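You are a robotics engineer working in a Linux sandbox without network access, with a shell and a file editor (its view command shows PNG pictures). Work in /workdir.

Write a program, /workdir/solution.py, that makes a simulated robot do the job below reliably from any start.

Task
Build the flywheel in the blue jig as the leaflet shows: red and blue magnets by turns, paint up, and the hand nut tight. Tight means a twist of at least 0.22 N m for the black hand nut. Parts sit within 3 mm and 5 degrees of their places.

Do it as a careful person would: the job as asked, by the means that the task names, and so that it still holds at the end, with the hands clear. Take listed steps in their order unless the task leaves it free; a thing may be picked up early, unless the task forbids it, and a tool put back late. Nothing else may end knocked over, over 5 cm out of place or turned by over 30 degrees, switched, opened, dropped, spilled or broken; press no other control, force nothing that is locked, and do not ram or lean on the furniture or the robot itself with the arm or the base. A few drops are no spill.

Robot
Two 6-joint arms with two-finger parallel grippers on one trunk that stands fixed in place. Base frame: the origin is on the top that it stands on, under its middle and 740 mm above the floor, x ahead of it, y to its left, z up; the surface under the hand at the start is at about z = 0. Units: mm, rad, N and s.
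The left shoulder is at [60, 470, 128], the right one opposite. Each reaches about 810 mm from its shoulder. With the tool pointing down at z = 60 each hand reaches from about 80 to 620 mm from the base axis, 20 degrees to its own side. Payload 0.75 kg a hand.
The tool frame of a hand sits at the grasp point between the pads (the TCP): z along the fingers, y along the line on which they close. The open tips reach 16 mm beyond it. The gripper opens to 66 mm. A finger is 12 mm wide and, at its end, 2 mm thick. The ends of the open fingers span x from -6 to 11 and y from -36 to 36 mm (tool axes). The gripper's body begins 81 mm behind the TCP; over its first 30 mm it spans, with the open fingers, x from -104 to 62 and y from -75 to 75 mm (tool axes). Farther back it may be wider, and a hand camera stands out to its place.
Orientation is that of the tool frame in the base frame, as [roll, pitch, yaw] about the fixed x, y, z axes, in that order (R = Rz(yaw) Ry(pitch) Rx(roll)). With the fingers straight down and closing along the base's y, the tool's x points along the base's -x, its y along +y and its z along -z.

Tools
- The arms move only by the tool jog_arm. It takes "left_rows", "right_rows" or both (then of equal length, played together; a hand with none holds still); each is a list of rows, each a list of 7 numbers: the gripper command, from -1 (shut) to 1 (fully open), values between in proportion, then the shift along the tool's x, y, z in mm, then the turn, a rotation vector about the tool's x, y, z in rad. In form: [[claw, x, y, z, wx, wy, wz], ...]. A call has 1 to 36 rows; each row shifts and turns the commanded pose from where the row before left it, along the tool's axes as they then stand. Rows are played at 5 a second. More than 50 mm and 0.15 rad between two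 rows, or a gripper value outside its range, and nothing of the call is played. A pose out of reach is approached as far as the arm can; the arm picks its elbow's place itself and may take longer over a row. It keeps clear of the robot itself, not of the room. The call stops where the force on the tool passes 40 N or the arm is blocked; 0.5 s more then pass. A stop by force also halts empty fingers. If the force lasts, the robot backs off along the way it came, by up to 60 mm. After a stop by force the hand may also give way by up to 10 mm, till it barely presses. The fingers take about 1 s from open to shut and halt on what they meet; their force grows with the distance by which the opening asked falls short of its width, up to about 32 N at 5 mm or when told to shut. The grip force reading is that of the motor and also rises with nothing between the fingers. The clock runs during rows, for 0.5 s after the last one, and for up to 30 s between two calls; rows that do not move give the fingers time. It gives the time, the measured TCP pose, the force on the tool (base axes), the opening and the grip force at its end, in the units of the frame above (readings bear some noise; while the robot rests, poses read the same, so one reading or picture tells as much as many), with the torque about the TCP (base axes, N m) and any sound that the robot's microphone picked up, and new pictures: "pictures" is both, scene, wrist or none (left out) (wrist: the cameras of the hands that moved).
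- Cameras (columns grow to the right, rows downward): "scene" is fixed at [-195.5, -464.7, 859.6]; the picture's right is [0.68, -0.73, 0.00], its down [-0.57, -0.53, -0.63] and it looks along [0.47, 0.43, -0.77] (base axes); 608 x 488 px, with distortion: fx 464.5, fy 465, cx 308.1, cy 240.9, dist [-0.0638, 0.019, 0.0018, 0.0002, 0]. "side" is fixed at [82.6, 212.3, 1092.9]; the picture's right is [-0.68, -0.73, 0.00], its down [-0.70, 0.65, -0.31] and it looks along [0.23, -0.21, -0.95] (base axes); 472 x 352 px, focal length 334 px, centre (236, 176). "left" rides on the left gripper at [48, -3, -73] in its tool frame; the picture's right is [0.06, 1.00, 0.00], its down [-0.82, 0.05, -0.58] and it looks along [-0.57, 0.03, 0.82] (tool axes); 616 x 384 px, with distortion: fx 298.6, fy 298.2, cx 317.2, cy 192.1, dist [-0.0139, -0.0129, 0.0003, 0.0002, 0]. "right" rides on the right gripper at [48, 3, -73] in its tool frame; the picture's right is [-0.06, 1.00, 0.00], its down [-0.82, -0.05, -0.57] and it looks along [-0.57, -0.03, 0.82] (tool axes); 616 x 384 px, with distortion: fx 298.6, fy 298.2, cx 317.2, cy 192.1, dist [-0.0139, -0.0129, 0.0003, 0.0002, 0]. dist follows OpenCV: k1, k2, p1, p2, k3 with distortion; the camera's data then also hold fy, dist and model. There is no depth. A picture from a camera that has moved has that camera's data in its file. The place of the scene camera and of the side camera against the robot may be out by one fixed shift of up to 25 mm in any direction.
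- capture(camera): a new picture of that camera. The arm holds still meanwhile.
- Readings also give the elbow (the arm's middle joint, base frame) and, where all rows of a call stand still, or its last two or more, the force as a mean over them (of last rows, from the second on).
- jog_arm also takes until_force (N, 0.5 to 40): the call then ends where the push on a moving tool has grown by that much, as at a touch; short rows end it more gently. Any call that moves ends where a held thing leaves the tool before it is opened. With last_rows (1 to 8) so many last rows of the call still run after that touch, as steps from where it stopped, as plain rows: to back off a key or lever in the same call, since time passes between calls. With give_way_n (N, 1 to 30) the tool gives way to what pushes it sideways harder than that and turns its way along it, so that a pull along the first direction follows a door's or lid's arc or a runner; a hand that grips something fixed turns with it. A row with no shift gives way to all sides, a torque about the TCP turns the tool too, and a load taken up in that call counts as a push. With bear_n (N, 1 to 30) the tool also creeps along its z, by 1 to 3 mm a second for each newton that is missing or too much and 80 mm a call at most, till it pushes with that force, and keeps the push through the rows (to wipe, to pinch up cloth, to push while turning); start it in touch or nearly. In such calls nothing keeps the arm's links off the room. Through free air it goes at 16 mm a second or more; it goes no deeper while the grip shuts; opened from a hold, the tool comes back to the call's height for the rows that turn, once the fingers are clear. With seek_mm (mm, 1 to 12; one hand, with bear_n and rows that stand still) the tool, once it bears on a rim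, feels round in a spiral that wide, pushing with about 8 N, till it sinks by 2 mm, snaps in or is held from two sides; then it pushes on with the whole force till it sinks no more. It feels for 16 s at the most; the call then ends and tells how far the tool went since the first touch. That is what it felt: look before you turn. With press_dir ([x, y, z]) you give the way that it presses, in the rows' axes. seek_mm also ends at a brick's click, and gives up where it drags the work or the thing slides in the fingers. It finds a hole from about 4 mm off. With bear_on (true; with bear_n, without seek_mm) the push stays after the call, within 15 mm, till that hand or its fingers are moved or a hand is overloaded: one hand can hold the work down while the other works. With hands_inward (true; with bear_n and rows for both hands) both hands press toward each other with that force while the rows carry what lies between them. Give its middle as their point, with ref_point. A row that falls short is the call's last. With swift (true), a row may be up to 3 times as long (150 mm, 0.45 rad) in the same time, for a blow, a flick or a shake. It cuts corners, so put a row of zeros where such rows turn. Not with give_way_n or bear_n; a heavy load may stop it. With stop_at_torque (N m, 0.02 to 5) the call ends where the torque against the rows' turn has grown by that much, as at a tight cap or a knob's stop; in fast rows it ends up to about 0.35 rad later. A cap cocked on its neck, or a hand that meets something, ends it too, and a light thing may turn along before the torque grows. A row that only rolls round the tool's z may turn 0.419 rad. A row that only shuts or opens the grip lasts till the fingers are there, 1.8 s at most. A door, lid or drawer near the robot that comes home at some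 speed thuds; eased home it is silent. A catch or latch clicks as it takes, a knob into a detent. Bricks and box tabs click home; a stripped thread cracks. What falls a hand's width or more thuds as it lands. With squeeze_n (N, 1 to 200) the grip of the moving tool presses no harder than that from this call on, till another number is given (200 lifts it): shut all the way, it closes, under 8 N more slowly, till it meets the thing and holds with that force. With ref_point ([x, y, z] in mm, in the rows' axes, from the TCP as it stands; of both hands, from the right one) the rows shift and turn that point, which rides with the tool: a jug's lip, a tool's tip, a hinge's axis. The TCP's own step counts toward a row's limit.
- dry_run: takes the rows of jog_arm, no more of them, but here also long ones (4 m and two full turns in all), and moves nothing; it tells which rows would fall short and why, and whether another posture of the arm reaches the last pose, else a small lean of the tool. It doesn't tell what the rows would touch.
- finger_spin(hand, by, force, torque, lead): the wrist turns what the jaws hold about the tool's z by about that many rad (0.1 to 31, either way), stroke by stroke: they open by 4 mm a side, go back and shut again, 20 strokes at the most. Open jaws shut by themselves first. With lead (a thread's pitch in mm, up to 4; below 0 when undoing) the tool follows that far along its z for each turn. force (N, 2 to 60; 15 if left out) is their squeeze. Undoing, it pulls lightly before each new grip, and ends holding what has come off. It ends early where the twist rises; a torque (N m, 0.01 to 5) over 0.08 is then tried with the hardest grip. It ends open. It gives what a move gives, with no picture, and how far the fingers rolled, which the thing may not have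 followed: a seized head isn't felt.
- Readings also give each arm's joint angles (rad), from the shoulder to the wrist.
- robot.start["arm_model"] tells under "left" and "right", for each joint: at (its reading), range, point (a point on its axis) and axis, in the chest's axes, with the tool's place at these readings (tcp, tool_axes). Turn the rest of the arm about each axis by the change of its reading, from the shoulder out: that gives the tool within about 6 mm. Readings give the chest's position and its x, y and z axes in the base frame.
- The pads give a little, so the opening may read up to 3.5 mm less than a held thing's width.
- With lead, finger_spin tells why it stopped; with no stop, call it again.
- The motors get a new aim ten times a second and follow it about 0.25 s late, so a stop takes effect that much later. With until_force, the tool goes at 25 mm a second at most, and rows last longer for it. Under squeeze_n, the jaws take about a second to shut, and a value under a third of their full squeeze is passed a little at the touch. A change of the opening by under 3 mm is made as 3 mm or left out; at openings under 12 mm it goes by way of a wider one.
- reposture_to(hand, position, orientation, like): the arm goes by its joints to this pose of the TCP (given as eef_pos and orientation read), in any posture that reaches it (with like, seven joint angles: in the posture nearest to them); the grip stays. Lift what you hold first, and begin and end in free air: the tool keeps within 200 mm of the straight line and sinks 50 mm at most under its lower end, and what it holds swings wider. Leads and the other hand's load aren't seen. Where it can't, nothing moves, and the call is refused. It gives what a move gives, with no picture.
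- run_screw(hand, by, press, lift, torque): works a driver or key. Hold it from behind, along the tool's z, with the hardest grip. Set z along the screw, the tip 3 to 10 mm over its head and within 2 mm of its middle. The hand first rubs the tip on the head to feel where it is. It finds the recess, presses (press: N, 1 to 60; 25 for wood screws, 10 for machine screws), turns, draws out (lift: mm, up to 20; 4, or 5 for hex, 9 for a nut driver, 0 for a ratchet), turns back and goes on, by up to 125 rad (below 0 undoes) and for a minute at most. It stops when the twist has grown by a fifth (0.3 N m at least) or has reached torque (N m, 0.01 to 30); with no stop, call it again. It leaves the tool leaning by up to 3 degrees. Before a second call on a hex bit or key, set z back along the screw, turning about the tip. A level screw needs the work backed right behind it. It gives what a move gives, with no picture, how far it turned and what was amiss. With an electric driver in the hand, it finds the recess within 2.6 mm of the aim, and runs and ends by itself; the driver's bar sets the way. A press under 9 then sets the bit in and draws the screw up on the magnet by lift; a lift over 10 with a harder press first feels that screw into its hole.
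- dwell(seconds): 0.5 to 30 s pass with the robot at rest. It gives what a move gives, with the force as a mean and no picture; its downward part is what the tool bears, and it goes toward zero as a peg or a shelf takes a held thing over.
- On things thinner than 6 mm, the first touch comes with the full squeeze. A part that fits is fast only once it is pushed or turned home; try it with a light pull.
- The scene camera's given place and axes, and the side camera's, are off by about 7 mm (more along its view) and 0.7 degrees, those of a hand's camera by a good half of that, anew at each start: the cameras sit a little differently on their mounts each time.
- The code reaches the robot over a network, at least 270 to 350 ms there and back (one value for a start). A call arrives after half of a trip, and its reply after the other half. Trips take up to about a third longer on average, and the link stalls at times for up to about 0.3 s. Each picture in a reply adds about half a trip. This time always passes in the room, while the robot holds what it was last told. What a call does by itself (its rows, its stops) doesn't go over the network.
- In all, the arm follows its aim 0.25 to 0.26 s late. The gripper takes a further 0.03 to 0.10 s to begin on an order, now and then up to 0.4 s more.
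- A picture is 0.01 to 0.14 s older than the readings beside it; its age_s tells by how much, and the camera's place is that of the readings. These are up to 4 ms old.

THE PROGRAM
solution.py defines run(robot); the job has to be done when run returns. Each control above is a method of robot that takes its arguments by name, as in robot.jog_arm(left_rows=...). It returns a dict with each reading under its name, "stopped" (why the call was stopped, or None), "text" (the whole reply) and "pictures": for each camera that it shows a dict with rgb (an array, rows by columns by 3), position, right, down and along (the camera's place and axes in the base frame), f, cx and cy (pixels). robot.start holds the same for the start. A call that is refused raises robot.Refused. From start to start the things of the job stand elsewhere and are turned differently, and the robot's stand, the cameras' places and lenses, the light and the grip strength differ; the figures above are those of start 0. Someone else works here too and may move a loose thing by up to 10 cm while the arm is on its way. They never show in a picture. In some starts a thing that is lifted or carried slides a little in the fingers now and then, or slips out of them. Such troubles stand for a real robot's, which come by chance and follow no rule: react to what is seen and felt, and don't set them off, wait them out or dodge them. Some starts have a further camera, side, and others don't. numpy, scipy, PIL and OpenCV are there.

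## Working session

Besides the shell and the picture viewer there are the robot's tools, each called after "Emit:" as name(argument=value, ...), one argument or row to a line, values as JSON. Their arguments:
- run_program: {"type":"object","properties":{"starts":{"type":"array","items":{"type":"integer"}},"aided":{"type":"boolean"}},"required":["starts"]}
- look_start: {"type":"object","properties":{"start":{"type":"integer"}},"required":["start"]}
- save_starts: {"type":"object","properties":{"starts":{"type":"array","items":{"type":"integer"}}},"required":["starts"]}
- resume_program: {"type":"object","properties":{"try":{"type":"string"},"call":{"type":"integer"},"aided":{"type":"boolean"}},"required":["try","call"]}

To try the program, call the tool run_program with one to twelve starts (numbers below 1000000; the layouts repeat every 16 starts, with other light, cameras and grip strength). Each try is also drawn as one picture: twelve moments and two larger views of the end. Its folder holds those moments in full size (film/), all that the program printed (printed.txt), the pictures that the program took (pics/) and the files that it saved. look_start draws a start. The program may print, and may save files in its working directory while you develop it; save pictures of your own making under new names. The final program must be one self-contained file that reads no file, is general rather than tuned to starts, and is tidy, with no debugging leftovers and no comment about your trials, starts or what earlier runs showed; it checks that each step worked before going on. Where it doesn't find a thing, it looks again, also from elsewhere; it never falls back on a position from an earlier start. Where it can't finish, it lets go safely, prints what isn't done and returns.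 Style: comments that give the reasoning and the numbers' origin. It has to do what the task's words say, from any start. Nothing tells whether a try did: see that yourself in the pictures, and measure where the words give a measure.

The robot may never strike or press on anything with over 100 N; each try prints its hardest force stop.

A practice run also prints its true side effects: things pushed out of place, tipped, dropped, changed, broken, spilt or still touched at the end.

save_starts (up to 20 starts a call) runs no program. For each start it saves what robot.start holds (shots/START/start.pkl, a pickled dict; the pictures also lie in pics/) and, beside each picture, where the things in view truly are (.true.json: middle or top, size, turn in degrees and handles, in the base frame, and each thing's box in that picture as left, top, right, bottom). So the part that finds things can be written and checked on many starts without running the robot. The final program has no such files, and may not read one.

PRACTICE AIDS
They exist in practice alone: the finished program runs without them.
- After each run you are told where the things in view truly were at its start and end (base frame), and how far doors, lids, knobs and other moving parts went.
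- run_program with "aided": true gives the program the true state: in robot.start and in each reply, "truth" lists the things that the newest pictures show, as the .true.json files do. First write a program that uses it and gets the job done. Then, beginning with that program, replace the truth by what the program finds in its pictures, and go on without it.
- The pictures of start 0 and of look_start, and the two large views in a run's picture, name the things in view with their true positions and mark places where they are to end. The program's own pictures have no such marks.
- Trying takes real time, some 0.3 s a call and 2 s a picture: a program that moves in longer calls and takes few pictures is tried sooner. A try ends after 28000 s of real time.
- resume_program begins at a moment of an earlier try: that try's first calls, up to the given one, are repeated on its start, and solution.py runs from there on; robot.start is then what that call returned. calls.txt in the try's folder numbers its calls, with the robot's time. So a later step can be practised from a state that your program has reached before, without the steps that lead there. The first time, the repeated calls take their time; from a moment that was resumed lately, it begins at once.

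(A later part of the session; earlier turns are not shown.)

```bash
cd /workdir; cat src/i_job.py | sed -n 381,730p
```

```text
        """Comes to 6 mm over the fit from well above it. The part then goes sideways only while it is clear,
        and each joint's play is taken up the same way as on the last stretch."""
        entry, height = self.held.kind.entry, difference(place, self.tool() @ self.held.pose)[2]
        rise = max(entry + 14 - height, 0)
        self.move([shift(z=rise) @ self.tool()] * int(rise > 2)
                  + [self.aim(shift(z=z) @ place) for z in (height + rise - 5, entry + 6)], NEAR, look=True)

    def depth(self, place):
        """How far the held part, which may be tipped by what it touches, still is over its seat."""
        pose = inverse(place) @ self.tool() @ self.sense()[0].pose
        log("   depth %.1f" % self.held.kind.rise(pose), pose_text(difference(np.eye(4), pose)))  #DEV
        return self.held.kind.rise(pose) if tilt(pose) < 10 * DEG else np.inf

    def enter(self, place):
        """Lowers the held part into the mouth of its fit; returns whether it went in. The soft arm presses
        with a few newtons only where it doesn't. The nut is turned on the stud, which helps it find the thread."""
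        entry, spins = self.held.kind.entry, self.held.hold.spins
        heights = entry + 2.5, entry - 4.5 if entry > 8 else -1
        self.move([self.aim(shift(z=z) @ place) for z in heights], GENTLE, touching=True, look=not spins)
        start = self.arm.q[5]
        if spins:
            self.rig.roll(self.hand, STROKE_END - start, LEAD, look=True, stop_at_torque=.3)
        entered = self.depth(place) < entry - 1.5
        if spins and not entered:
            self.rig.roll(self.hand, start - self.arm.q[5], LEAD)
        return entered

    def sink(self, place):
        """Takes the held part on down as far as the fingers can; returns whether it got there."""
        height = self.release_height(place)
        for push in (0 if height else 1, 3):
            self.move(self.aim(shift(z=height - push) @ place), GENTLE, touching=True, look=True)
            log("   sink to", height)  #DEV
            if self.depth(place) < height + 3.5:
                return True
        return False

    def insert(self, step, seat):
        """Sets the held part in. Where it sits up on an edge, it is lifted and tried again."""
        held, kind, bench = self.held, self.held.kind, self.bench
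        self.travel(self.aim(bench.jig() @ shift(z=kind.hover) @ bench.offset(step) @ seat), look=True)
        held.seat = seat
        for attempt in range(2 * len(PECKS)):
            jig = self.sight_seat(step)
            place = jig @ bench.offset(step) @ seat
            miss = difference(place, self.tool() @ held.pose)
            log("   over", pose_text(miss))  #DEV
            if norm(miss[3:]) > 10 * DEG or held.misses >= kind.patience:
                break
            if attempt and norm(miss[:2]) < 3 and norm(miss[3:]) < 3 * DEG and miss[2] > kind.entry + 2.5:
                aside = shift(*PECKS[held.misses % len(PECKS)])
                # Once it is in, it is steered to the leaflet's place, which takes its guide round with it.
                inner = jig @ shift(*bench.offset(step)[:2, 3]) @ seat
                if self.enter(aside @ place) and (held.hold.spins or kind.entry < 8 or self.sink(aside @ inner)):
                    bench.seated.append(Part(kind, bench.offset(step) @ seat, tries=held.tries, seat=seat))
                    return self.release()
                held.misses += 1
            self.approach(place)
        raise Trouble(f"the {kind.name} won't go in")

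    def inspect(self, part):
        """Looks at a part that has been set in, from the side so that its height shows."""
        corners = part.kind.shape.corners
        top = corners[corners[:, 2] > corners[:, 2].max() - 1]
        view = self.look_at(apply(self.bench.jig() @ part.pose, top[::1 + len(top) // 10]), 130 + part.kind.shape.radius,
                            but=part, slant=38 * DEG, unlike=part.shunned)
        part.shunned += (view.picture.pose,)
        return self.in_jig(self.sight_jig(part), part)

    def check(self, part):
        """The part's fit in its seat, and the best one for it standing proud or askew."""
        kind, sighting = part.kind, self.inspect(part)
        seated = sighting.refine(part.pose, spread(.45, .4, .3, 2), tolerances=COARSE[4:])
        seated.likeness = sighting.slide(seated.pose, .1)[0]
        poses = [*shift(z=np.arange(3, kind.entry + 3, 2)) @ part.pose]
        if kind.large:
            poses += [*(shift(z=[0, kind.entry / 2])[:, None] @ kind.leaning(part.pose, (3, 6, 10))).reshape(-1, 4, 4)]
        proud = sighting.best(poses, 1.5, spread(.7, 1.5, 2.5, 3))
        log("   check seated %.2f = %.2f %.2f, %.2f" % (seated.mark, seated.likeness, seated.support, seated.seen), pose_text(difference(part.seat, seated.pose)), "proud %.2f = %.2f %.2f" % (proud.mark, proud.likeness, proud.support), pose_text(difference(part.seat, proud.pose)))  #DEV
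        snap("check " + kind.name, sighting, seated.pose)  #DEV
        snap("check proud", sighting, proud.pose)  #DEV
        return seated, proud

    def press(self, part, pose):
        """Presses a part home with the shut fingers, where it stands highest in that pose.
        Returns whether they got down to where its top belongs."""
        kind = part.kind
        top = kind.tops[apply(pose, kind.tops)[:, 2].argmax()]
        tool = self.planner.press_pose(self.hand, apply(self.bench.jig() @ part.pose, top), part)
        if tool is None:
            return False
        height = max(apply(pose, top)[2] - apply(part.pose, top)[2], 0)
        self.travel(shift(z=max(height, kind.entry) + 10) @ tool, 0, look=True)
        tool = self.sight_jig(part) @ inverse(self.bench.jig()) @ tool
        self.move(shift(z=height + 5) @ tool, NEAR, touching=True)
        # Going 5 mm beyond what the fingers touch presses with 5 to 15 N.
        for _ in range(8):
            goal = max(height - 5, -3.5)
            self.move(shift(z=goal) @ tool, GENTLE, touching=True)
            height = difference(tool, self.tool(), (PAD_MIDDLE, 0, TIP))[2]
            log("   pressed to %.1f of %.1f" % (height, goal))  #DEV
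            if goal < -3 or height > goal + 3.5:
                break
        self.withdraw()
        return height < 1.8

    def take_out(self, part, fit):
        """Counts a part that isn't in its seat as loose again."""
        log("TAKE OUT", part.kind.name)  #DEV
        self.bench.seated.remove(part)
        if fit.mark > .2:
            self.bench.loose.append(Part(part.kind, self.bench.jig() @ fit.pose, 9, part.tries))
        else:
            self.search(part.kind, self.bench.jig()[:3, 3], 120)

    def settle(self, part):
        """Makes sure that a part which has been let go sits in its seat."""
        seated, proud = self.check(part)
        better = proud.mark > 1.15 * seated.mark and part.kind.rise(inverse(part.seat) @ proud.pose) > 3
        if seated.mark > (.08 if part.firm else .15) and (part.firm or not better):
            part.settle(seated.pose)
            part.checked = True
        elif part.misses < 2:
            part.misses += 1
            part.firm = part.firm or self.press(part, proud.pose if better else part.pose)
        elif part.kind.name == "nut":
            raise Defeat("the nut is tight, but doesn't seem to be down on the bar")
        else:
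            self.take_out(part, proud)

    def stroke_start(self, tools):
        """Of these poses of the tool, the one from which the wrist can turn farthest."""
        angles = self.rig.calibration.joints(self.hand, tools)[:, 5]
        best = abs(angles - STROKE_START).argmin()
        return best, angles[best]

    def tighten(self):
        """Turns on in small steps till the twist is reached; returns whether it was."""
        for count in range(30):
            self.rig.roll(self.hand, .025)
            log("   twist %.2f q6 %.3f" % (self.arm.twist, self.arm.q[5]), level=2)  #DEV
            if self.arm.twist > TIGHT:
                return True
            if self.arm.q[5] > 3 or count > 12 and self.arm.twist < .2:
                break
        return False

    def screw(self, nut):
        """Runs the nut down the stud stroke by stroke, each time gripped in two of its notches, and tightens it."""
        kind, hold, sighting = nut.kind, nut.kind.holds[0], self.inspect(nut)
        poses = shift(z=np.arange(0, 14, 2))[:, None] @ nut.seat @ turns(6, 60 * DEG)
        fit = sighting.best(poses.reshape(-1, 4, 4), 1.5, spread(.5, 1.5, 1.5, 5))
        log("   nut %.2f" % fit.mark, pose_text(difference(nut.seat, fit.pose)))  #DEV
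        snap("nut", sighting, fit.pose)  #DEV
        if fit.mark < .12 or fit.pose[2, 3] > nut.seat[2, 3] + kind.entry + 1:
            nut.misses += 1
            return self.take_out(nut, fit) if nut.misses > 1 else None
        nut.pose, jig = shift(z=fit.pose[2, 3]) @ rot(2, heading(fit.pose)), self.bench.jig()
        # The thread is six turns long, which makes eight strokes.
        for stroke in range(12):
            grips = inverse(jig) @ hold_poses(hold, Part(kind, jig @ nut.pose), None)
            best, start = self.stroke_start(jig @ grips)
            if stroke:
                self.rig.roll(self.hand, start - self.arm.q[5])
            else:
                self.travel(jig @ shift(z=24) @ grips[best], hold.width + 13, look=True)
                jig = self.sight_jig()
            self.move([jig @ shift(z=z) @ grips[best] for z in ([0] if stroke else [18, 0])], NEAR, touching=True)
            log("   stroke", stroke, pose_text(difference(jig @ grips[best], self.tool())), "nut %.1f" % (nut.pose[2, 3] - nut.seat[2, 3]))  #DEV
            if not self.closes_on(hold):
                raise Trouble("the fingers didn't close on the nut")
            start, left = self.arm.q[5], nut.pose[2, 3] - nut.seat[2, 3]
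            # Near the end the wrist goes slower, as the stop comes late.
            if self.rig.roll(self.hand, STROKE_END - start, LEAD, pace=1 if left > 3 else .5, stop_at_torque=.15):
                nut.firm = self.tighten()
            turn = self.arm.q[5] - start
            down = left if nut.firm else min(LEAD * turn / (2 * np.pi), left)
            nut.pose = shift(z=-down) @ rot(2, -turn) @ nut.pose
            log("   turned %.2f" % turn, "twist %.2f" % self.arm.twist)  #DEV
            self.rig.grip(self.hand, hold.width + 13)
            if nut.firm:
                break
        self.withdraw()


class Builder(Fitter):
    """Follows the leaflet."""

    def seating(self, part, seats, hands):
        """The best plan that takes a part straight into a seat, or None."""
        kind = part.kind
        order = np.arange(len(seats)) // kind.symmetry * (.6 if kind.name == "rivet" else 0)
        plans = [self.planner.plan(hand, part, self.bench.jig() @ shift(z=kind.drop) @ seats, order, True) for hand in hands]
        return min((plan for plan in plans if plan), key=lambda plan: plan.cost + (plan.hand == "left"), default=None)

    def staging(self, part, seats, hands):
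        """The best plan that stands a part on the table, where a new grip can take it into a seat, or None."""
        found = []
        for hand in hands:
            for plan in islice(self.planner.stagings(hand, part), 5):
                staged = Part(part.kind, plan.spot)
                with self.bench.without(part):
                    onward = self.seating(staged, seats, SIDE)
                if onward:
                    plan.cost += onward.cost
                    found.append(plan)
                if sum(plan.hand == hand for plan in found) > 1:
                    break
        return min(found, key=lambda plan: plan.cost, default=None)

    def choose(self, part, seats, hands):
        """The plan for a part, or None. A detour has to be much easier than the straight way."""
        direct = self.seating(part, seats, hands)
        if direct and direct.cost < 4 + 3 * part.tries:
            return direct
        detour = self.staging(part, seats, hands)
        if not direct and not detour and not part.hold:
            # What can't be stood up at once, as when it is upside down, is first laid on its side.
            plans = (plan for hand in hands for attitude in part.kind.tumbled[:2] for plan in self.planner.stagings(hand, part, attitude))
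            return next(plans, None)
        return detour if detour and (not direct or detour.cost < direct.cost + 1 - 3 * part.tries) else direct

    def fetch(self, step):
        """Takes up a part for the step, if it is where it was last seen."""
        kind, bench = KINDS[step.name], self.bench
        parts = [part for part in bench.loose if part.kind is kind]
        if not parts:
            for _ in range(2):
                if self.search(kind, bench.jig()[:3, 3], 600):
                    return
                bench.mistaken = []
            raise Defeat(f"no {kind.name} was found")
        part = max(parts, key=lambda p: p.likeness - len(p.shunned) / 3)
        seats = bench.offset(step) @ bench.free_seats(step)
        hands = sorted(SIDE, key=lambda hand: norm(SHOULDER[hand] - part.middle()))
        plan = self.choose(part, seats, hands)
        log("PART", kind.name, "%.2f" % part.likeness, pose_text(part.pose), plan and (plan.hand, round(float(plan.cost), 1)))  #DEV
        self.use(plan.hand if plan else hands[0])
        if part.misses > 2 or not self.examine(part, part.pose @ plan.grip if plan else None):
            # It was a stain, or someone has moved it, by 100 mm at most.
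            bench.loose.remove(part)
            bench.mistaken.append(part)
            self.search(kind, part.middle(), 120)
            return
        part.tries += 1
        plan = self.choose(part, seats, [self.hand])
        if not plan:
            part.misses, part.likeness = part.misses + 1, .2
            raise Trouble(f"the {kind.name} can't be reached")
        log("   plan cost %.1f" % plan.cost, "lean %.0f" % (180 - tilt(part.pose @ plan.grip) / DEG), "opening", plan.opening, "goal", plan.goal if plan.spot is None else pose_text(plan.spot))  #DEV
        self.pick(part, plan)

    def deliver(self, step):
        """Sets the held part in, or puts it down for a better grip."""
        held, seats = self.held, self.bench.free_seats(step)
        plan = held.misses < held.kind.patience and self.choose(held, self.bench.offset(step) @ seats, [self.hand])
        log("   deliver", plan and ("cost %.1f" % plan.cost, pose_text(seats[plan.goal]) if plan.spot is None else "spot " + pose_text(plan.spot)))  #DEV
        if not plan:
            self.lay_down()
        elif plan.spot is not None:
            self.put_down(plan.spot)
        elif held.hold.spins:
            self.insert(step, seats[self.stroke_start(self.aim(self.bench.jig() @ seats))[0]])
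        else:
            self.insert(step, seats[plan.goal])

    def recover(self):
        """Gets the hand clear after a trouble, and keeps hold of the part if it is still there."""
        held, where = self.held, self.tool()[:3, 3] * (1, 1, 0)
        if held and self.rig.grip(self.hand, 0) > max(held.hold.width - 4.5, .8):
            held.seat = None
            self.withdraw()
            self.rig.look(self.hand)
            return self.feel(anew=True)
        self.held, self.arm.load = None, []
        if held and held.seat is not None:  # it fell over its seat, and may well be in it
            self.bench.seated.append(Part(held.kind, held.seat, tries=held.tries, seat=held.seat))
        if not held and not self.arm.asked and self.arm.opening > .8:
            self.rig.grip(self.hand, self.arm.opening + 2 * RELEASE)
        self.withdraw()
        if held and held.seat is None:
            self.search(held.kind, where, 120)

    def advance(self, step):
        """Does the next thing that the step needs. Returns whether the step was done already."""
        unchecked = [part for part in self.bench.seated if not part.checked]
        if self.held:
            self.deliver(step)
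        elif unchecked and step.name == "nut" and not unchecked[0].firm:
            self.screw(unchecked[0])
        elif unchecked:
            self.settle(unchecked[0])
        elif len(self.bench.free_seats(step)):
            self.fetch(step)
        else:
            return True
        return False

    def build(self):
        for step in STEPS:
            troubled = False
            for _ in range(10 * len(step.seats) + 20):
                dev_checkpoint(self, troubled)  #DEV
                try:
                    if troubled:
                        troubled = False
                        self.recover()
                    elif self.advance(step):
                        break
                except Trouble as trouble:
                    dev_trouble(trouble)  #DEV
                    troubled = True
                except (ValueError, IndexError, TypeError, AttributeError, KeyError, NameError, np.linalg.LinAlgError):  #DEV
                    dev_trouble("CRASH " + traceback.format_exc())  #DEV
                    troubled = True  #DEV
            else:
                raise Defeat(f"the {step.name} couldn't be set in")

    def finish(self):
        """Puts down what is still held, and takes the hand clear."""
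        for _ in range(3):
            with suppress(Trouble, Defeat):
                if self.held or not self.arm.asked:
                    self.recover()
                if self.held:
                    self.lay_down()
                self.withdraw()
                return self.park()

    def missing(self):
        counts = {step.name: len(step.seats) - sum(p.checked and p.kind.name == step.name for p in self.bench.seated) for step in STEPS}
        return ", ".join(f"{count} x {name}" for name, count in counts.items() if count)


def run(robot):
    robot = dev_wrap(robot)  #DEV
    builder = Builder(robot)
    try:
        if not dev_resume(builder):  #DEV
            builder.survey()  #DEV
        builder.survey()  #FINAL
        builder.build()
        print("The flywheel is built and the nut is tight.")
    except (Trouble, Defeat) as trouble:
        print(f"Not done, because {trouble}. Not in place: {builder.missing()}.")
    finally:
        builder.finish()
        dev_end(builder)  #DEV
```

```bash
cd /workdir; cat src/g_bench.py
```

```text
# ------------------------------------------------------------------- bench

def post(radius, height):
    return Shape([tube(0, radius, 0, height)], [arc(radius, z, step=radius / 3) for z in (0, height)])


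# The robot's own feet, and the pole in its middle.
ROBOT_PARTS = [(post(52, 110), np.eye(4)), (post(35, 500), np.eye(4))] + [
    (shape, shift(*at[:2])) for at in SHOULDER.values() for shape in (post(108, 14), post(72, 130))]
# The parts lie within this box round the jig. Beyond it are the wall and other people's benches.
AREA = np.array([[-330, -540], [390, 500]])
WALLS = Shape([block(415, 999, -999, 999, 0, 999), block(250, 999, -999, -640, 0, 400)])


def peaks(image, least):
    """Pixel positions of the local maxima over `least`, highest first."""
    rows, columns = np.nonzero((image >= cv2.dilate(image, np.ones((7, 7)))) & (image > least))
    return np.c_[columns, rows][np.argsort(-image[rows, columns])]


def blobs(picture, evidence, radius, least=25):
    """Where the evidence gathers in patches the size of a thing with this radius (mm), on the table."""
    scale = picture.focal[0] / norm(picture.ground(picture.centre, 0) - picture.pose[:3, 3]).clip(120, 1200)
    step = int(1 + radius * scale / 12)
    small = cv2.resize(evidence, None, fx=1 / step, fy=1 / step, interpolation=cv2.INTER_AREA).astype(np.float32)
    return (peaks(cv2.GaussianBlur(small, (0, 0), .6 * radius * scale / step), least) + .5) * step - .5


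class Bench:
    """Where everything is, as far as it has been seen."""

    def __init__(self, calibration):
        self.calibration = calibration
        self.fixtures = {}  # shapes by name; the calibration keeps their places
        self.leaflet = None
        self.loose, self.seated = [], []
        self.mistaken = []  # parts that a closer look didn't bear out

    def jig(self):
        return self.calibration.place("jig")

    def assembly(self, but=None):
        return [(JIG, np.eye(4))] + [(part.kind.shape, part.pose) for part in self.seated if part is not but]

    def built(self, but=None):
        """The jig with all that is in it, in the base frame."""
        return [(shape, self.jig() @ pose) for shape, pose in self.assembly(but)]

    def guide(self, step):
        return next((part for part in self.seated if part.kind.name == step.guide), None)

    def offset(self, step):
        """How far the part that guides a step's parts, and with it their seats, is from where the leaflet has it."""
        guide = self.guide(step)
        return guide.pose @ inverse(guide.seat) if guide else np.eye(4)

    def free_seats(self, step):
        """The step's free seats, in each turn that fits."""
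        taken = [part.seat for part in self.seated if part.kind.name == step.name]
        free = [seat for seat in step.seats if all(norm((seat - other)[:3, 3]) > 1 for other in taken)]
        free = free[:max(DEV_LIMITS.get(step.name, 99) - len(taken), 0)]  #DEV
        return (np.reshape(free, (-1, 1, 4, 4)) @ turns(KINDS[step.name].symmetry)).reshape(-1, 4, 4)

    @contextmanager
    def without(self, part):
        """The bench as it will be once that part has been taken."""
        loose, self.loose = self.loose, [other for other in self.loose if other is not part]
        yield
        self.loose = loose

    def racks(self):
        return [(shape, self.calibration.place(name)) for name, shape in self.fixtures.items() if name != "jig"]

    def furniture(self):
        """What never holds a part. Until the leaflet is found it is taken to stand as near as it can."""
        if "jig" not in self.fixtures:
            return ROBOT_PARTS
        return ROBOT_PARTS + [(LEAFLET, self.jig() @ shift(190) if self.leaflet is None else self.leaflet)]

    def obstacles(self, but=None):
        found = self.furniture() + self.racks() + [(p.kind.shape, p.pose) for p in self.loose if p is not but]
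        if "jig" in self.fixtures:
            found += self.built(but) + [(WALLS, self.jig())]
        return found

    def screens(self, point, but=None):
        """What may hide a thing at this point."""
        return [(shape, pose) for shape, pose in self.obstacles(but)
                if norm(apply(pose, shape.middle) - point) < shape.radius + 50 and shape is not WALLS]

    def hidden(self, points, eye, but=None):
        """Which of the points something hides from the eye."""
        hidden = np.zeros(len(points), bool)
        for shape, pose in self.obstacles(but):
            back = inverse(pose)
            hidden |= shape.hides(apply(back, points), apply(back, eye))
        return hidden

    def holds(self, point):
        local = apply(inverse(self.jig()), point)[:2]
        return (AREA[0] < local).all() and (local < AREA[1]).all()

    def tops(self, points):
        """How high the jig, what is in it or a rack stands under each of these points."""
        heights = np.arange(1, 75)
        columns = (points[:, None] * (1, 1, 0) + np.outer(heights - .5, UP)).reshape(-1, 3)
        solid = np.zeros(len(columns), bool)
        for shape, pose in self.built() + self.racks():
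            if norm((points - apply(pose, shape.middle))[:, :2]).min() < shape.bound:
                solid |= shape.distance(apply(inverse(pose), columns)) < 0
        return (solid.reshape(len(points), -1) * heights).max(1)

    def floors(self, point, thin):
        """The heights at which a part could rest near this point. A thin one stands in
        a rack's slot, which is as deep as the rack's flanges are high."""
        around = point + grid([-7, 0, 7], [-7, 0, 7], [0])
        tops = self.tops(around)
        for shape, pose in self.racks() * thin:
            tops[shape.distance(apply(inverse(pose), around * (1, 1, 0) + UP)) < 0] = FLANGE_TOP
        return np.unique(tops)

    def sight(self, view, name, screens=(), but=None):
        """Fits a fixed thing, the jig with all that is in it, where the calibration expects it."""
        shape, pose = self.fixtures[name], self.calibration.place(name)
        sighting = view.update().sighting(self.assembly(but) if name == "jig" else shape, screens)
        doubt = 2 * view.doubt(apply(pose, shape.middle), name) + spread(1, .7, .2, .3)
        rough = doubt[2] > 5
        poses = [shift(z=h * doubt[2]) @ pose @ rot(2, a * doubt[5]) for h, a in grid(*[(-.7, 0, .7) if rough else [0]] * 2)]
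        fits = [sighting.refine(start, doubt, pose, COARSE if rough else FINE)
                for _, start in sighting.search(poses, 1.3 * norm(doubt[:2 + rough]), keep=2)]
        return sighting, max(fits, key=lambda fit: fit.support)

    def measure(self, view, name):
        """Takes a fixed thing into the calibration if it shows well in the view."""
        if view.update().share(self.fixtures[name], self.calibration.place(name)) < .4:
            return False
        sighting, fit = self.sight(view, name)
        log("  measure", name, view.hand, "%.2f %.2f" % (fit.support, fit.seen))  #DEV
        if fit.support < .6 or fit.seen < .4:
            return False
        self.calibration.add(view.hand, view.q, sighting, fit, name)
        self.calibration.solve(2)
        return True

    def spot_jig(self, picture):
        """The jig's pose in a picture from any camera, as (support, pose). Of the two ways
        round that it looks alike, it stands with its key toward the worker."""
        sighting, best = Sighting(picture, picture.pose, JIG), (0, None)
        for uv in blobs(picture, picture.colour("blue") * picture.free, 80)[:4]:
            point = picture.ground(uv, PLATE_TOP)
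            pose = sighting.search(shift(*point[:2]) @ rot(2, -np.pi / 2) @ turns(30, np.pi), 80)[0][1]
            fit = sighting.refine(pose, spread(20, 20, 3, 4), tolerances=COARSE)
            if fit.seen > .55 and fit.support > best[0] and 100 < point[0] < 550 and abs(point[1]) < 400:
                best = fit.support, shift(*fit.pose[:2, 3]) @ rot(2, heading(fit.pose))
        picture.forget()
        return best

    def add_fixture(self, name, shape, pose):
        self.fixtures[name] = shape
        self.calibration.add_place(name, pose)

    def find_leaflet(self, views):
        """The leaflet stands somewhere behind the jig, facing the worker."""
        middle, found = self.jig() @ shift(220), []
        poses = [middle @ shift(0, y) @ rot(2, a * DEG) for y, a in grid([-70, 0, 70], range(-10, 11, 2))]
        for view in views:
            if view.update().share(LEAFLET, middle) > .3:
                sighting = view.sighting(LEAFLET)
                likeness, pose = sighting.search(poses, 60)[0]
                found.append((likeness, sighting.refine(pose, spread(10, 1, .3, 2), tolerances=COARSE).pose))
                view.picture.forget()
        likeness, pose = max(found, key=lambda f: f[0], default=(0, None))
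        if likeness > .3:
            self.leaflet = pose

    def find_rack(self, views, name, shape):
        """The racks are cream and screwed down square to the jig."""
        found = []
        for view in views:
            picture, sighting = view.update().picture, view.sighting(shape)
            for uv in blobs(picture, picture.colour("cream") * self.unexplained(view), shape.radius * .7, 15)[:3]:
                point = picture.ground(uv, RACK_TOP)
                if self.holds(point) and all(rack.distance(apply(inverse(at), point)) > 10 for rack, at in self.racks()):
                    likeness, pose = sighting.search([shift(*point[:2]) @ rot(2, heading(self.jig()))], 60)[0]
                    fit = sighting.refine(pose, spread(3, 2, .5, 2))
                    found.append((likeness * fit.support * (fit.seen > .55), fit.pose))
            picture.forget()
        mark, pose = max(found, key=lambda f: f[0], default=(0, None))
        if mark > .3:
            self.add_fixture(name, shape, pose)

    def unexplained(self, view, jig_known=True):
        """The pixels that show neither the fingers nor anything known."""
        picture, mask = view.picture, view.picture.free.copy()
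        for shape, pose in self.furniture() + [(p.kind.shape, p.pose) for p in self.loose] + self.built() * jig_known:
            picture.cover(apply(inverse(picture.pose) @ pose, shape.corners), mask, 3)
        return mask

    def clutter(self, view, mask):
        """How surely each pixel of the mask lies among edges of all directions that no fixed thing accounts for."""
        picture, mask = view.picture, mask.copy()
        for shape, pose in self.racks():
            for screw in shape.screws:
                picture.cover(apply(inverse(picture.pose) @ pose, arc(4.5, screw[2], *screw[:2])[:, :3]), mask, 1)
        for members, pose in self.racks() + [(self.assembly(), self.jig())]:
            sighting = view.sighting(members)
            uv, normals = sighting.drawn(pose, sighting.edges(pose))
            for ends in (uv[:, None] + normals[:, None, ::-1] * [[-4, 4], [4, -4]])[picture.inside(uv)]:
                cv2.polylines(mask, [ends.round().astype(np.int32)], False, 0, 4)
        mask = cv2.erode(mask, np.ones((3, 3)))
        # Grain gives weak edges everywhere; only what stands out of it counts.
        pairs = [cv2.subtract(np.maximum(*picture.edge_maps[k:k + 2]), 70) * mask for k in range(0, DIRECTIONS, 2)]
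        near = np.sort([cv2.GaussianBlur(cv2.dilate(pair, np.ones((5, 5))), (0, 0), 3) for pair in pairs], 0)
        return (near[0] // 2 + near[1] // 2) * mask

    def hints(self, view, kind, thorough):
        """Places at which this view may show a part of the kind. A thorough search includes the jig."""
        picture, shape, mask = view.picture, kind.shape, self.unexplained(view)
        radius, height = norm(shape.corners[:, :2]).max(), shape.middle[2]
        if kind.large and not kind.tint:  # a smooth, pale ring gives no hint, so every place is tried
            points = apply(self.jig(), grid(*(np.arange(*ends, radius) for ends in AREA.T), [height]))
            points = list(points[picture.sees(points)])
        else:
            evidence = picture.colour(kind.tint) * mask if kind.tint else self.clutter(view, mask)
            points = [picture.ground(uv, height) for uv in blobs(picture, evidence, radius, 8 if kind.large else 20)[:10]]
        if thorough and view.share(JIG, self.jig()) > .2:
            for uv in blobs(picture, self.clutter(view, self.unexplained(view, False) - mask), radius, 12)[:8]:
                ray = np.array([picture.ground(uv, z) for z in range(74, 0, -2)])
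                points.append(ray[np.argmax(ray[:, 2] < self.tops(ray) + 6)])
        return [p for p in points if self.holds(p) and norm(p - picture.pose[:3, 3]) < 520]

    def standings(self, kind, point, attitude):
        """For each floor near the point, poses that cover the ways a part may look there, upright or in that attitude."""
        looks = kind.looks(5, attitude)
        return [shift(*point[:2], z) @ looks for z in self.floors(point, attitude is None and bool(kind.tumbled))]

    def possible(self, kind, pose):
        """Whether there is room for a part of the kind."""
        corners = apply(pose, kind.shape.corners)
        solid = self.furniture() + self.built() + self.racks() * kind.large
        return all(shape.distance(apply(inverse(at), corners)).min() > -6 for shape, at in solid)

    def candidates(self, view, kind, thorough=False):
        """What looks like a part of the kind in this view, as (likeness, pose, view). A thorough search includes tumbled ones."""
        shape, found = kind.shape, []
        for point in self.hints(view.update(), kind, thorough):
            sighting = view.sighting(shape, self.screens(point))
            for attitude in (None, *kind.tumbled * thorough):
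                likeness, pose = sighting.search(np.vstack(self.standings(kind, point, attitude)), .6 * shape.radius + 4)[0]
                if likeness > .12 and self.possible(kind, pose):
                    found.append((likeness * (1 if attitude is None else .9), pose, view))
        view.picture.forget()
        return found

    def judge(self, kind, candidates, views):
        """The candidates as parts, the likeliest first. Each is judged by all the views
        that have a free sight of it, since stains and shadows fit in few."""
        shape, parts = kind.shape, []
        for likeness, pose, source in sorted(candidates, key=lambda f: -f[0])[:40]:
            point = apply(pose, shape.middle)
            done = parts + [part for part in self.mistaken + self.loose if part.kind is kind]
            if any(norm((part.middle() - point)[:2]) < .6 * shape.radius + 4 for part in done):
                continue
            screens, marks = self.screens(point), [.3]
            for view in views:
                sighting = view.sighting(shape, screens)
                near = norm(point - sighting.eye) < 520
                if view is source or near and view.share(shape, pose) > .9 and len(sighting.edges(pose)) > 15:
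                    marks.append(sighting.slide(pose, 3 + 2 * norm((view.doubt(point) + source.doubt(point))[:3]))[0])
            parts.append(Part(kind, pose, (np.mean(marks) + likeness) / 2))
        for view in views:
            view.picture.forget()
        return [part for part in sorted(parts, key=lambda p: -p.likeness) if part.likeness > .22]

    def scan(self, views, kind, wanted):
        """Takes the likeliest parts of the kind in these views into the list of loose ones."""
        self.loose += self.judge(kind, [found for view in views for found in self.candidates(view, kind)], views)[:wanted]
```

```bash
cd /workdir; cat src/h_planner.py
```

```text
# ---------------------------------------------------------------- planning

SLACK = .055  # the hand may lean 3 degrees more than meant, so what is far from the tips needs more room
LONGEST_REACH = 594.  # of the wrist from the shoulder, with the elbow still a little bent
RELEASE = 4.  # how far the fingers open to let go; less than 3 mm isn't carried out
VIEW_RAY = np.array([-np.sin(22 * DEG), 0, np.cos(22 * DEG)])  # the middle of what the fingers leave free


def swept_points(opening, held=None):
    """Points of the hand and of what it holds, each with the room that it needs."""
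    points = hand_points(opening)
    points = np.c_[points, SLACK * (TIP - points[:, 2])]
    return points if held is None else np.vstack([points, np.c_[held.corners(), np.zeros(len(held.corners()))][::2]])


def clearance(tools, points, obstacles, table=0., enough=20):
    """For each pose of the tool, how near these points of it come to the table or an obstacle."""
    world, slack = apply(tools, points[:, :3]), points[:, 3] + np.zeros((len(tools), 1))
    room, low, high = world[..., 2] - table, world.min((0, 1)), world.max((0, 1))
    for shape, pose in obstacles:
        middle, bound = apply(pose, shape.middle), shape.bound + enough
        if norm(np.clip(middle, low, high) - middle) < bound:
            near = world[..., 2] < apply(pose, shape.corners)[:, 2].max() + enough + slack if bound < 1e3 else room < 1e4
            near[near] = norm(world[near] - middle) < bound + slack[near]
            room[near] = np.minimum(room[near], shape.distance(apply(inverse(pose), world[near])))
    return (room - slack).min(-1)


def lean_cost(tools):
    return ((np.pi - tilt(tools)) / (25 * DEG)) ** 2


def shoulder_load(hand, kind, poses):
    return 9.81e-3 * kind.mass * norm((poses[..., :3, 3] - SHOULDER[hand])[..., :2])


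def room_cost(room, least=.4, wanted=4.5):
    return np.where(room < least, np.inf, 3 * np.clip(1 - room / wanted, 0, 1) ** 2)


def cheapest(costs, extra, batch=60, budget=900):
    """The index with the least sum of `costs` and `extra(indices)`, and that sum. `extra` is slow
    and never negative, so it is asked only about those that can still win by a margin."""
    order, best = np.argsort(costs), (None, np.inf)
    for first in range(0, len(order), batch):
        some = order[first:first + batch]
        some = some[costs[some] < best[1] - .1]
        if not len(some) or first > budget and best[0] is not None:
            break
        totals = costs[some] + extra(some)
        if totals.min() < best[1]:
            best = some[totals.argmin()], totals.min()
    return best


def hold_poses(hold, part, pitches):
    """The tool's poses for a hold, at each pitch about each of its closing lines that lies about level."""
    turned = part.pose @ rot(2, np.array(hold.azimuths) * DEG)
    turned = turned[abs(turned[:, 2, 0]) < max(.15, abs(turned[:, 2, 0]).min() + .01)]
    points = apply(turned, hold.point) if hold.round_axis else apply(part.pose, hold.point) + np.zeros((len(turned), 1))
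    y = turned[:, :3, 0]
    z = unit(y * y[:, 2:] - UP)
    level = shift(*points.T)
    level[:, :3, :3] = np.stack([np.cross(y, z), y, z], -1) @ rot(0, hold.lean * DEG)[:3, :3]
    if hold.spins:
        return level @ shift(z=hold.dip - TIP)
    # The lowest corner of the pad lies `dip` under the point, though above the part's floor, and the
    # point is midway across the pad at its height.
    dip = np.clip(points[:, 2] - part.corners()[:, 2].min() - .8, 1, hold.dip)[:, None]
    c, s = np.cos(pitches), np.sin(pitches)
    corner = np.where(s > 0, PAD_FAR, PAD_NEAR)
    near = dip / (c + NEAR_SLOPE * s)
    far = dip / (c - FAR_SLOPE * s)
    across = np.minimum(dip / (abs(s) + 1e-9), PAD_NEAR - PAD_FAR)  # along the tip's edge, then up the other side
    near = np.where(s > 0, near * (1 - across * abs(s) / dip), near)
    far = np.where(s > 0, far, far * (1 - across * abs(s) / dip))
    x = corner + np.where(s > 0, across, -across) / 2 + (NEAR_SLOPE * near - FAR_SLOPE * far) / 2
    return (level[:, None] @ rot(1, pitches) @ shift(-x, 0, (near + far) / 2 - TIP)).reshape(-1, 4, 4)


@dataclass
class Plan:
    """How a part is taken and where it is put."""
    hand: str
    hold: Hold
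    grip: np.ndarray  # the tool's pose in the part's frame
    opening: float
    goal: int  # which of the poses asked for
    cost: float
    spot: np.ndarray = None  # where it is stood on the table, if it doesn't go straight to its seat


class Planner:
    def __init__(self, calibration, bench):
        self.calibration, self.bench = calibration, bench

    def posture_cost(self, hand, tools, rises=(0, 40), burden=0.):
        """Near its limits an arm follows badly, and a strongly turned wrist is the least well calibrated.
        The shoulder stalls at about 12 N m, of which `burden` comes from the load."""
        q = self.calibration.joints(hand, shift(z=np.array(rises))[:, None] @ tools)
        margin = joint_margin(q).min(0)
        folded = np.clip(1 - to_polar(q[0])[:, 1] / 200, 0, 1)
        strain = np.maximum(weight_torques(hand, q[0])[:, 1] + burden - 10, 0) / 1.6
        return np.where((margin < .06) | (strain > 1), np.inf, 3 * np.clip(1 - margin / .4, 0, 1) ** 2 + 8 * folded ** 2
                        + 3 * strain ** 2 + .5 * (q[0, :, 5] / np.pi) ** 2 + .3 * q[0, :, 3] ** 2)

    def grips(self, hand, part, seating):
        """The ways in which the hand can take the part, as (cost, hold, opening, tool in the part's frame).
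        Of those that the part's symmetry makes the same, only the best is kept."""
        if part.hold:
            return [(0, part.hold, part.hold.width, inverse(part.pose))] * (part.hold.seats or not seating)
        upright, burden = tilt(part.pose) < 20 * DEG, shoulder_load(hand, part.kind, part.pose)
        pitches = (np.arange(-40, 41, 10) if upright else np.arange(-50, 51, 4)) * DEG
        obstacles, found = self.bench.obstacles(but=part) + [(part.kind.shape, part.pose)], {}
        for number, hold in enumerate(part.kind.holds):
            tools = hold_poses(hold, part, pitches)
            slope = abs(tools[:, 2, 1])
            costs = hold.cost + lean_cost(tools) + 6 * slope + self.posture_cost(hand, tools, burden=burden)
            for tried in part.shunned:
                costs += 2 * (norm(difference(tried, tools)[:, 3:]) < .6)
            costs[slope > .75] = np.inf
            tools, costs = tools[costs < np.inf], costs[costs < np.inf]
            if not len(tools) or seating and not hold.seats:
                continue
            grips = inverse(part.pose) @ tools
            azimuths = np.arctan2(grips[:, 1, 1], grips[:, 0, 1]) + .01
            keys = np.c_[azimuths % (2 * np.pi / part.kind.symmetry) // .26, np.arctan2(grips[:, 2, 0], -grips[:, 2, 2]) // .06 + .5]
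            for gap in (5, 2.5):
                # The tips may come right down to the table; the soft arm takes no harm from a touch.
                rooms = clearance(tools, swept_points(hold.width + 2 * gap), obstacles, table=-3)
                for key, cost, grip in zip(keys, costs + room_cost(rooms), grips):
                    if cost < found.get((number, *key), (np.inf,))[0]:
                        found[(number, *key)] = cost, hold, hold.width + 2 * gap, grip
                tight = rooms < 2
                tools, costs, keys, grips = tools[tight], costs[tight], keys[tight], grips[tight]
                if not tight.any():
                    break
        return list(found.values())

    def plan(self, hand, part, goals, goal_costs, seating):
        """The best way for the hand to bring the part into one of these poses, or None."""
        grips = self.grips(hand, part, seating)
        if not grips:
            return None
        tools = (goals @ np.array([g[3] for g in grips])[:, None]).reshape(-1, 4, 4)
        costs = (np.array([g[0] for g in grips])[:, None] + goal_costs).ravel() + lean_cost(tools)
        worth = np.argsort(costs)[:6000]
        worth = worth[tilt(tools[worth]) > np.pi - 52 * DEG]
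        if not len(worth):
            return None
        burdens = shoulder_load(hand, part.kind, goals)[worth % len(goals)]
        costs = costs[worth] + self.posture_cost(hand, tools[worth], burden=burdens)
        obstacles = self.bench.obstacles(but=part)

        def tightness(some):
            widths = np.array([grips[i // len(goals)][1].width for i in worth[some]])
            rooms = np.zeros(len(some))
            for width in set(widths):
                same = widths == width
                rooms[same] = clearance(tools[worth[some[same]]], swept_points(width + RELEASE), obstacles, table=-3)
            return room_cost(rooms)

        best, cost = cheapest(costs, tightness)
        if best is not None:
            _, hold, opening, grip = grips[worth[best] // len(goals)]
            return Plan(hand, hold, grip, opening, worth[best] % len(goals), cost)

    def free_spots(self, hands, radius, but=None):
        """Places on the table, the best first, with room for a part and in easy reach of these hands."""
        jig = self.bench.jig()
        spots = apply(jig, grid(range(-240, 200, 15), range(-400, 460, 15), [1]))
        rooms = clearance(shift(*spots.T), np.zeros((1, 4)), self.bench.obstacles(but), table=-1e3, enough=radius + 60)
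        reach = np.array([norm(spots - SHOULDER[hand] * (1, 1, 0)) for hand in hands])
        costs = (norm(spots - jig[:3, 3]) / 400 + 3 * np.clip(1 - (rooms - radius) / 60, 0, 1) ** 2
                 + (np.clip(abs(reach - 380) - 90, 0, None) ** 2).sum(0) / 50 ** 2)
        costs[rooms < radius + 9] = np.inf
        chosen = []
        for i in np.argsort(costs)[:400]:
            if costs[i] < np.inf and all(norm(spots[i] - spot) > 40 for spot in chosen):
                chosen.append(spots[i] - UP)
        return chosen[:8]

    def stagings(self, hand, part, attitude=None):
        """Yields plans that put the part on a free place, upright or in that attitude."""
        kind = part.kind
        for spot in self.free_spots({hand, "right"}, norm(kind.shape.corners[:, :2]).max(), part):
            poses = shift(*spot) @ turns(18) @ kind.looks(99, attitude)[0]
            plan = self.plan(hand, part, poses, np.zeros(len(poses)), False)
            if plan:
                plan.spot = poses[plan.goal]
                yield plan

    def camera_poses(self, hand, point, distances, yaws, pitches):
        """Tool poses that show the point in the free part of the picture, and their distances."""
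        distance, yaw, pitch = grid(distances, yaws, pitches).T
        target = self.calibration.mount(hand)[:3, 3] + distance[:, None] * VIEW_RAY
        return shift(*point) @ downward(yaw, pitch) @ shift(*-target.T), distance

    def view_pose(self, hand, points, distance, like, but=None, slant=0., unlike=()):
        """A pose from which to see the points from about that far, turned as nearly as may be like `like`.
        The line of sight leans by `slant` or more, and differs from those of the cameras `unlike`."""
        middle = points.mean(0)
        tools, distances = self.camera_poses(hand, middle, distance * np.array([1, 1.25, 1.6, 2.1, 2.7]),
                                             np.arange(0, 360, 15) * DEG, np.arange(-20, 61, 10) * DEG)
        eyes = apply(tools, self.calibration.mount(hand)[:3, 3])
        costs = (self.posture_cost(hand, tools, [0]) + 5 * np.log(distances / distance) + lean_cost(tools) / 4
                 + norm(difference(like, tools)[:, 3:]) * (.7 if slant else 2)
                 + 12 * np.maximum(slant - np.arccos(unit(eyes - middle)[:, 2]), 0))
        for camera in unlike:
            costs += 8 * np.maximum(.8 - norm(unit(eyes - middle) - unit(camera[:3, 3] - middle)), 0)
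        obstacles = self.bench.obstacles(but)

        def blocked(some):
            hidden = np.array([self.bench.hidden(points, eye, but).mean() for eye in eyes[some]])
            return room_cost(clearance(tools[some], swept_points(FULL_OPENING), obstacles, table=15), 8, 20) + 6 * hidden

        best = cheapest(costs, blocked, batch=8)[0]
        return None if best is None else tools[best]

    def press_pose(self, hand, point, but):
        """A pose in which the tips of the shut fingers are on the point, or None."""
        tools = shift(*point) @ downward(*grid(np.arange(0, 360, 15), [-10, 0, 10]).T * DEG) @ shift(-PAD_MIDDLE, 0, -TIP)
        rooms = clearance(shift(z=2) @ tools, swept_points(0), self.bench.obstacles(but))
        costs = self.posture_cost(hand, tools) + 4 * lean_cost(tools) + room_cost(rooms, -1, 2.5)
        return tools[costs.argmin()] if costs.min() < np.inf else None

    def lookouts(self, hand, height):
        """Poses all over the hand's reach from which to search the table."""
        bearing, r, yaw, pitch = grid(np.arange(-100, 101, 14) * DEG, range(140, 600, 65),
                                      np.array([-80, -40, 0, 40, 80]) * DEG, np.array([-22, 5]) * DEG).T
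        tools = shift(*SHOULDER[hand][:2], height) @ rot(2, bearing) @ shift(r) @ downward(yaw, pitch)
        tools = tools[self.posture_cost(hand, tools, [0]) < 2]
        return tools[clearance(tools, swept_points(FULL_OPENING), self.bench.obstacles()) > 15]

    def raised(self, hand, tool, points, level):
        """Joints along a straight rise that takes all the points above `level`; at full stretch the wrist draws in."""
        rise = max(0, level - apply(tool, points[:, :3])[:, 2].min())
        tools = shift(z=np.linspace(0, rise, 5)) @ tool
        wrists = tools[:, :3, 3] - HAND_LENGTH * tool[:3, 2] - SHOULDER[hand]
        excess = norm(wrists[:, :2]) - np.sqrt(np.maximum(max(LONGEST_REACH, norm(wrists[0])) ** 2 - wrists[:, 2] ** 2, 0))
        tools[:, :2, 3] -= unit(wrists[:, :2]) * np.maximum(excess, 0)[:, None]
        return self.calibration.joints(hand, tools)

    def route(self, hand, start, goal, points):
        """Joints along a way from one pose to the other: up, across as low as is clear, and down.
        The lowest level passes over any part that hasn't been seen; low is best for one that slips."""
        obstacles, best = [(shape.filled, pose) for shape, pose in self.bench.obstacles()], (-np.inf, None)
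        for level in (48, 80, 102, 140, 200, 290):
            up, down = (self.raised(hand, tool, points, level) for tool in (start, goal))
            ends = to_polar(np.array([up[-1], down[-1]]))
            along = np.linspace(0, 1, 5 + int(abs(ends[1] - ends[0]) @ (500, 1, 1, 50, 100, 50) / 16))[:, None]
            for pull in (0, 90, 200):
                polar = ends[0] + along * (ends[1] - ends[0])
                polar[:, 1] -= np.minimum(pull, np.maximum(polar[:, 1] - 180, 0)) * np.minimum(np.sin(np.pi * along[:, 0]) * 1.5, 1)
                across = from_polar(polar)
                rooms = clearance(self.calibration.tool(hand, across), points, obstacles, table=24)
                if joint_margin(across).min() < min(0, joint_margin(across[[0, -1]]).min()) - .01:
                    continue
                # Beside a tall thing, no level gives more room than the ends have.
                ends_room = rooms[[0, -1]].min() if level > 100 else np.inf
                if rooms.min() > max(min(12, ends_room - 1), 0):
                    return np.vstack([up, across, down[::-1]])
                if rooms.min() > max(best[0], min(0, ends_room - 2)) + 1:
                    best = rooms.min(), np.vstack([up, across, down[::-1]])
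        if best[1] is None:
            raise Trouble("there is no clear way")
        return best[1]
```

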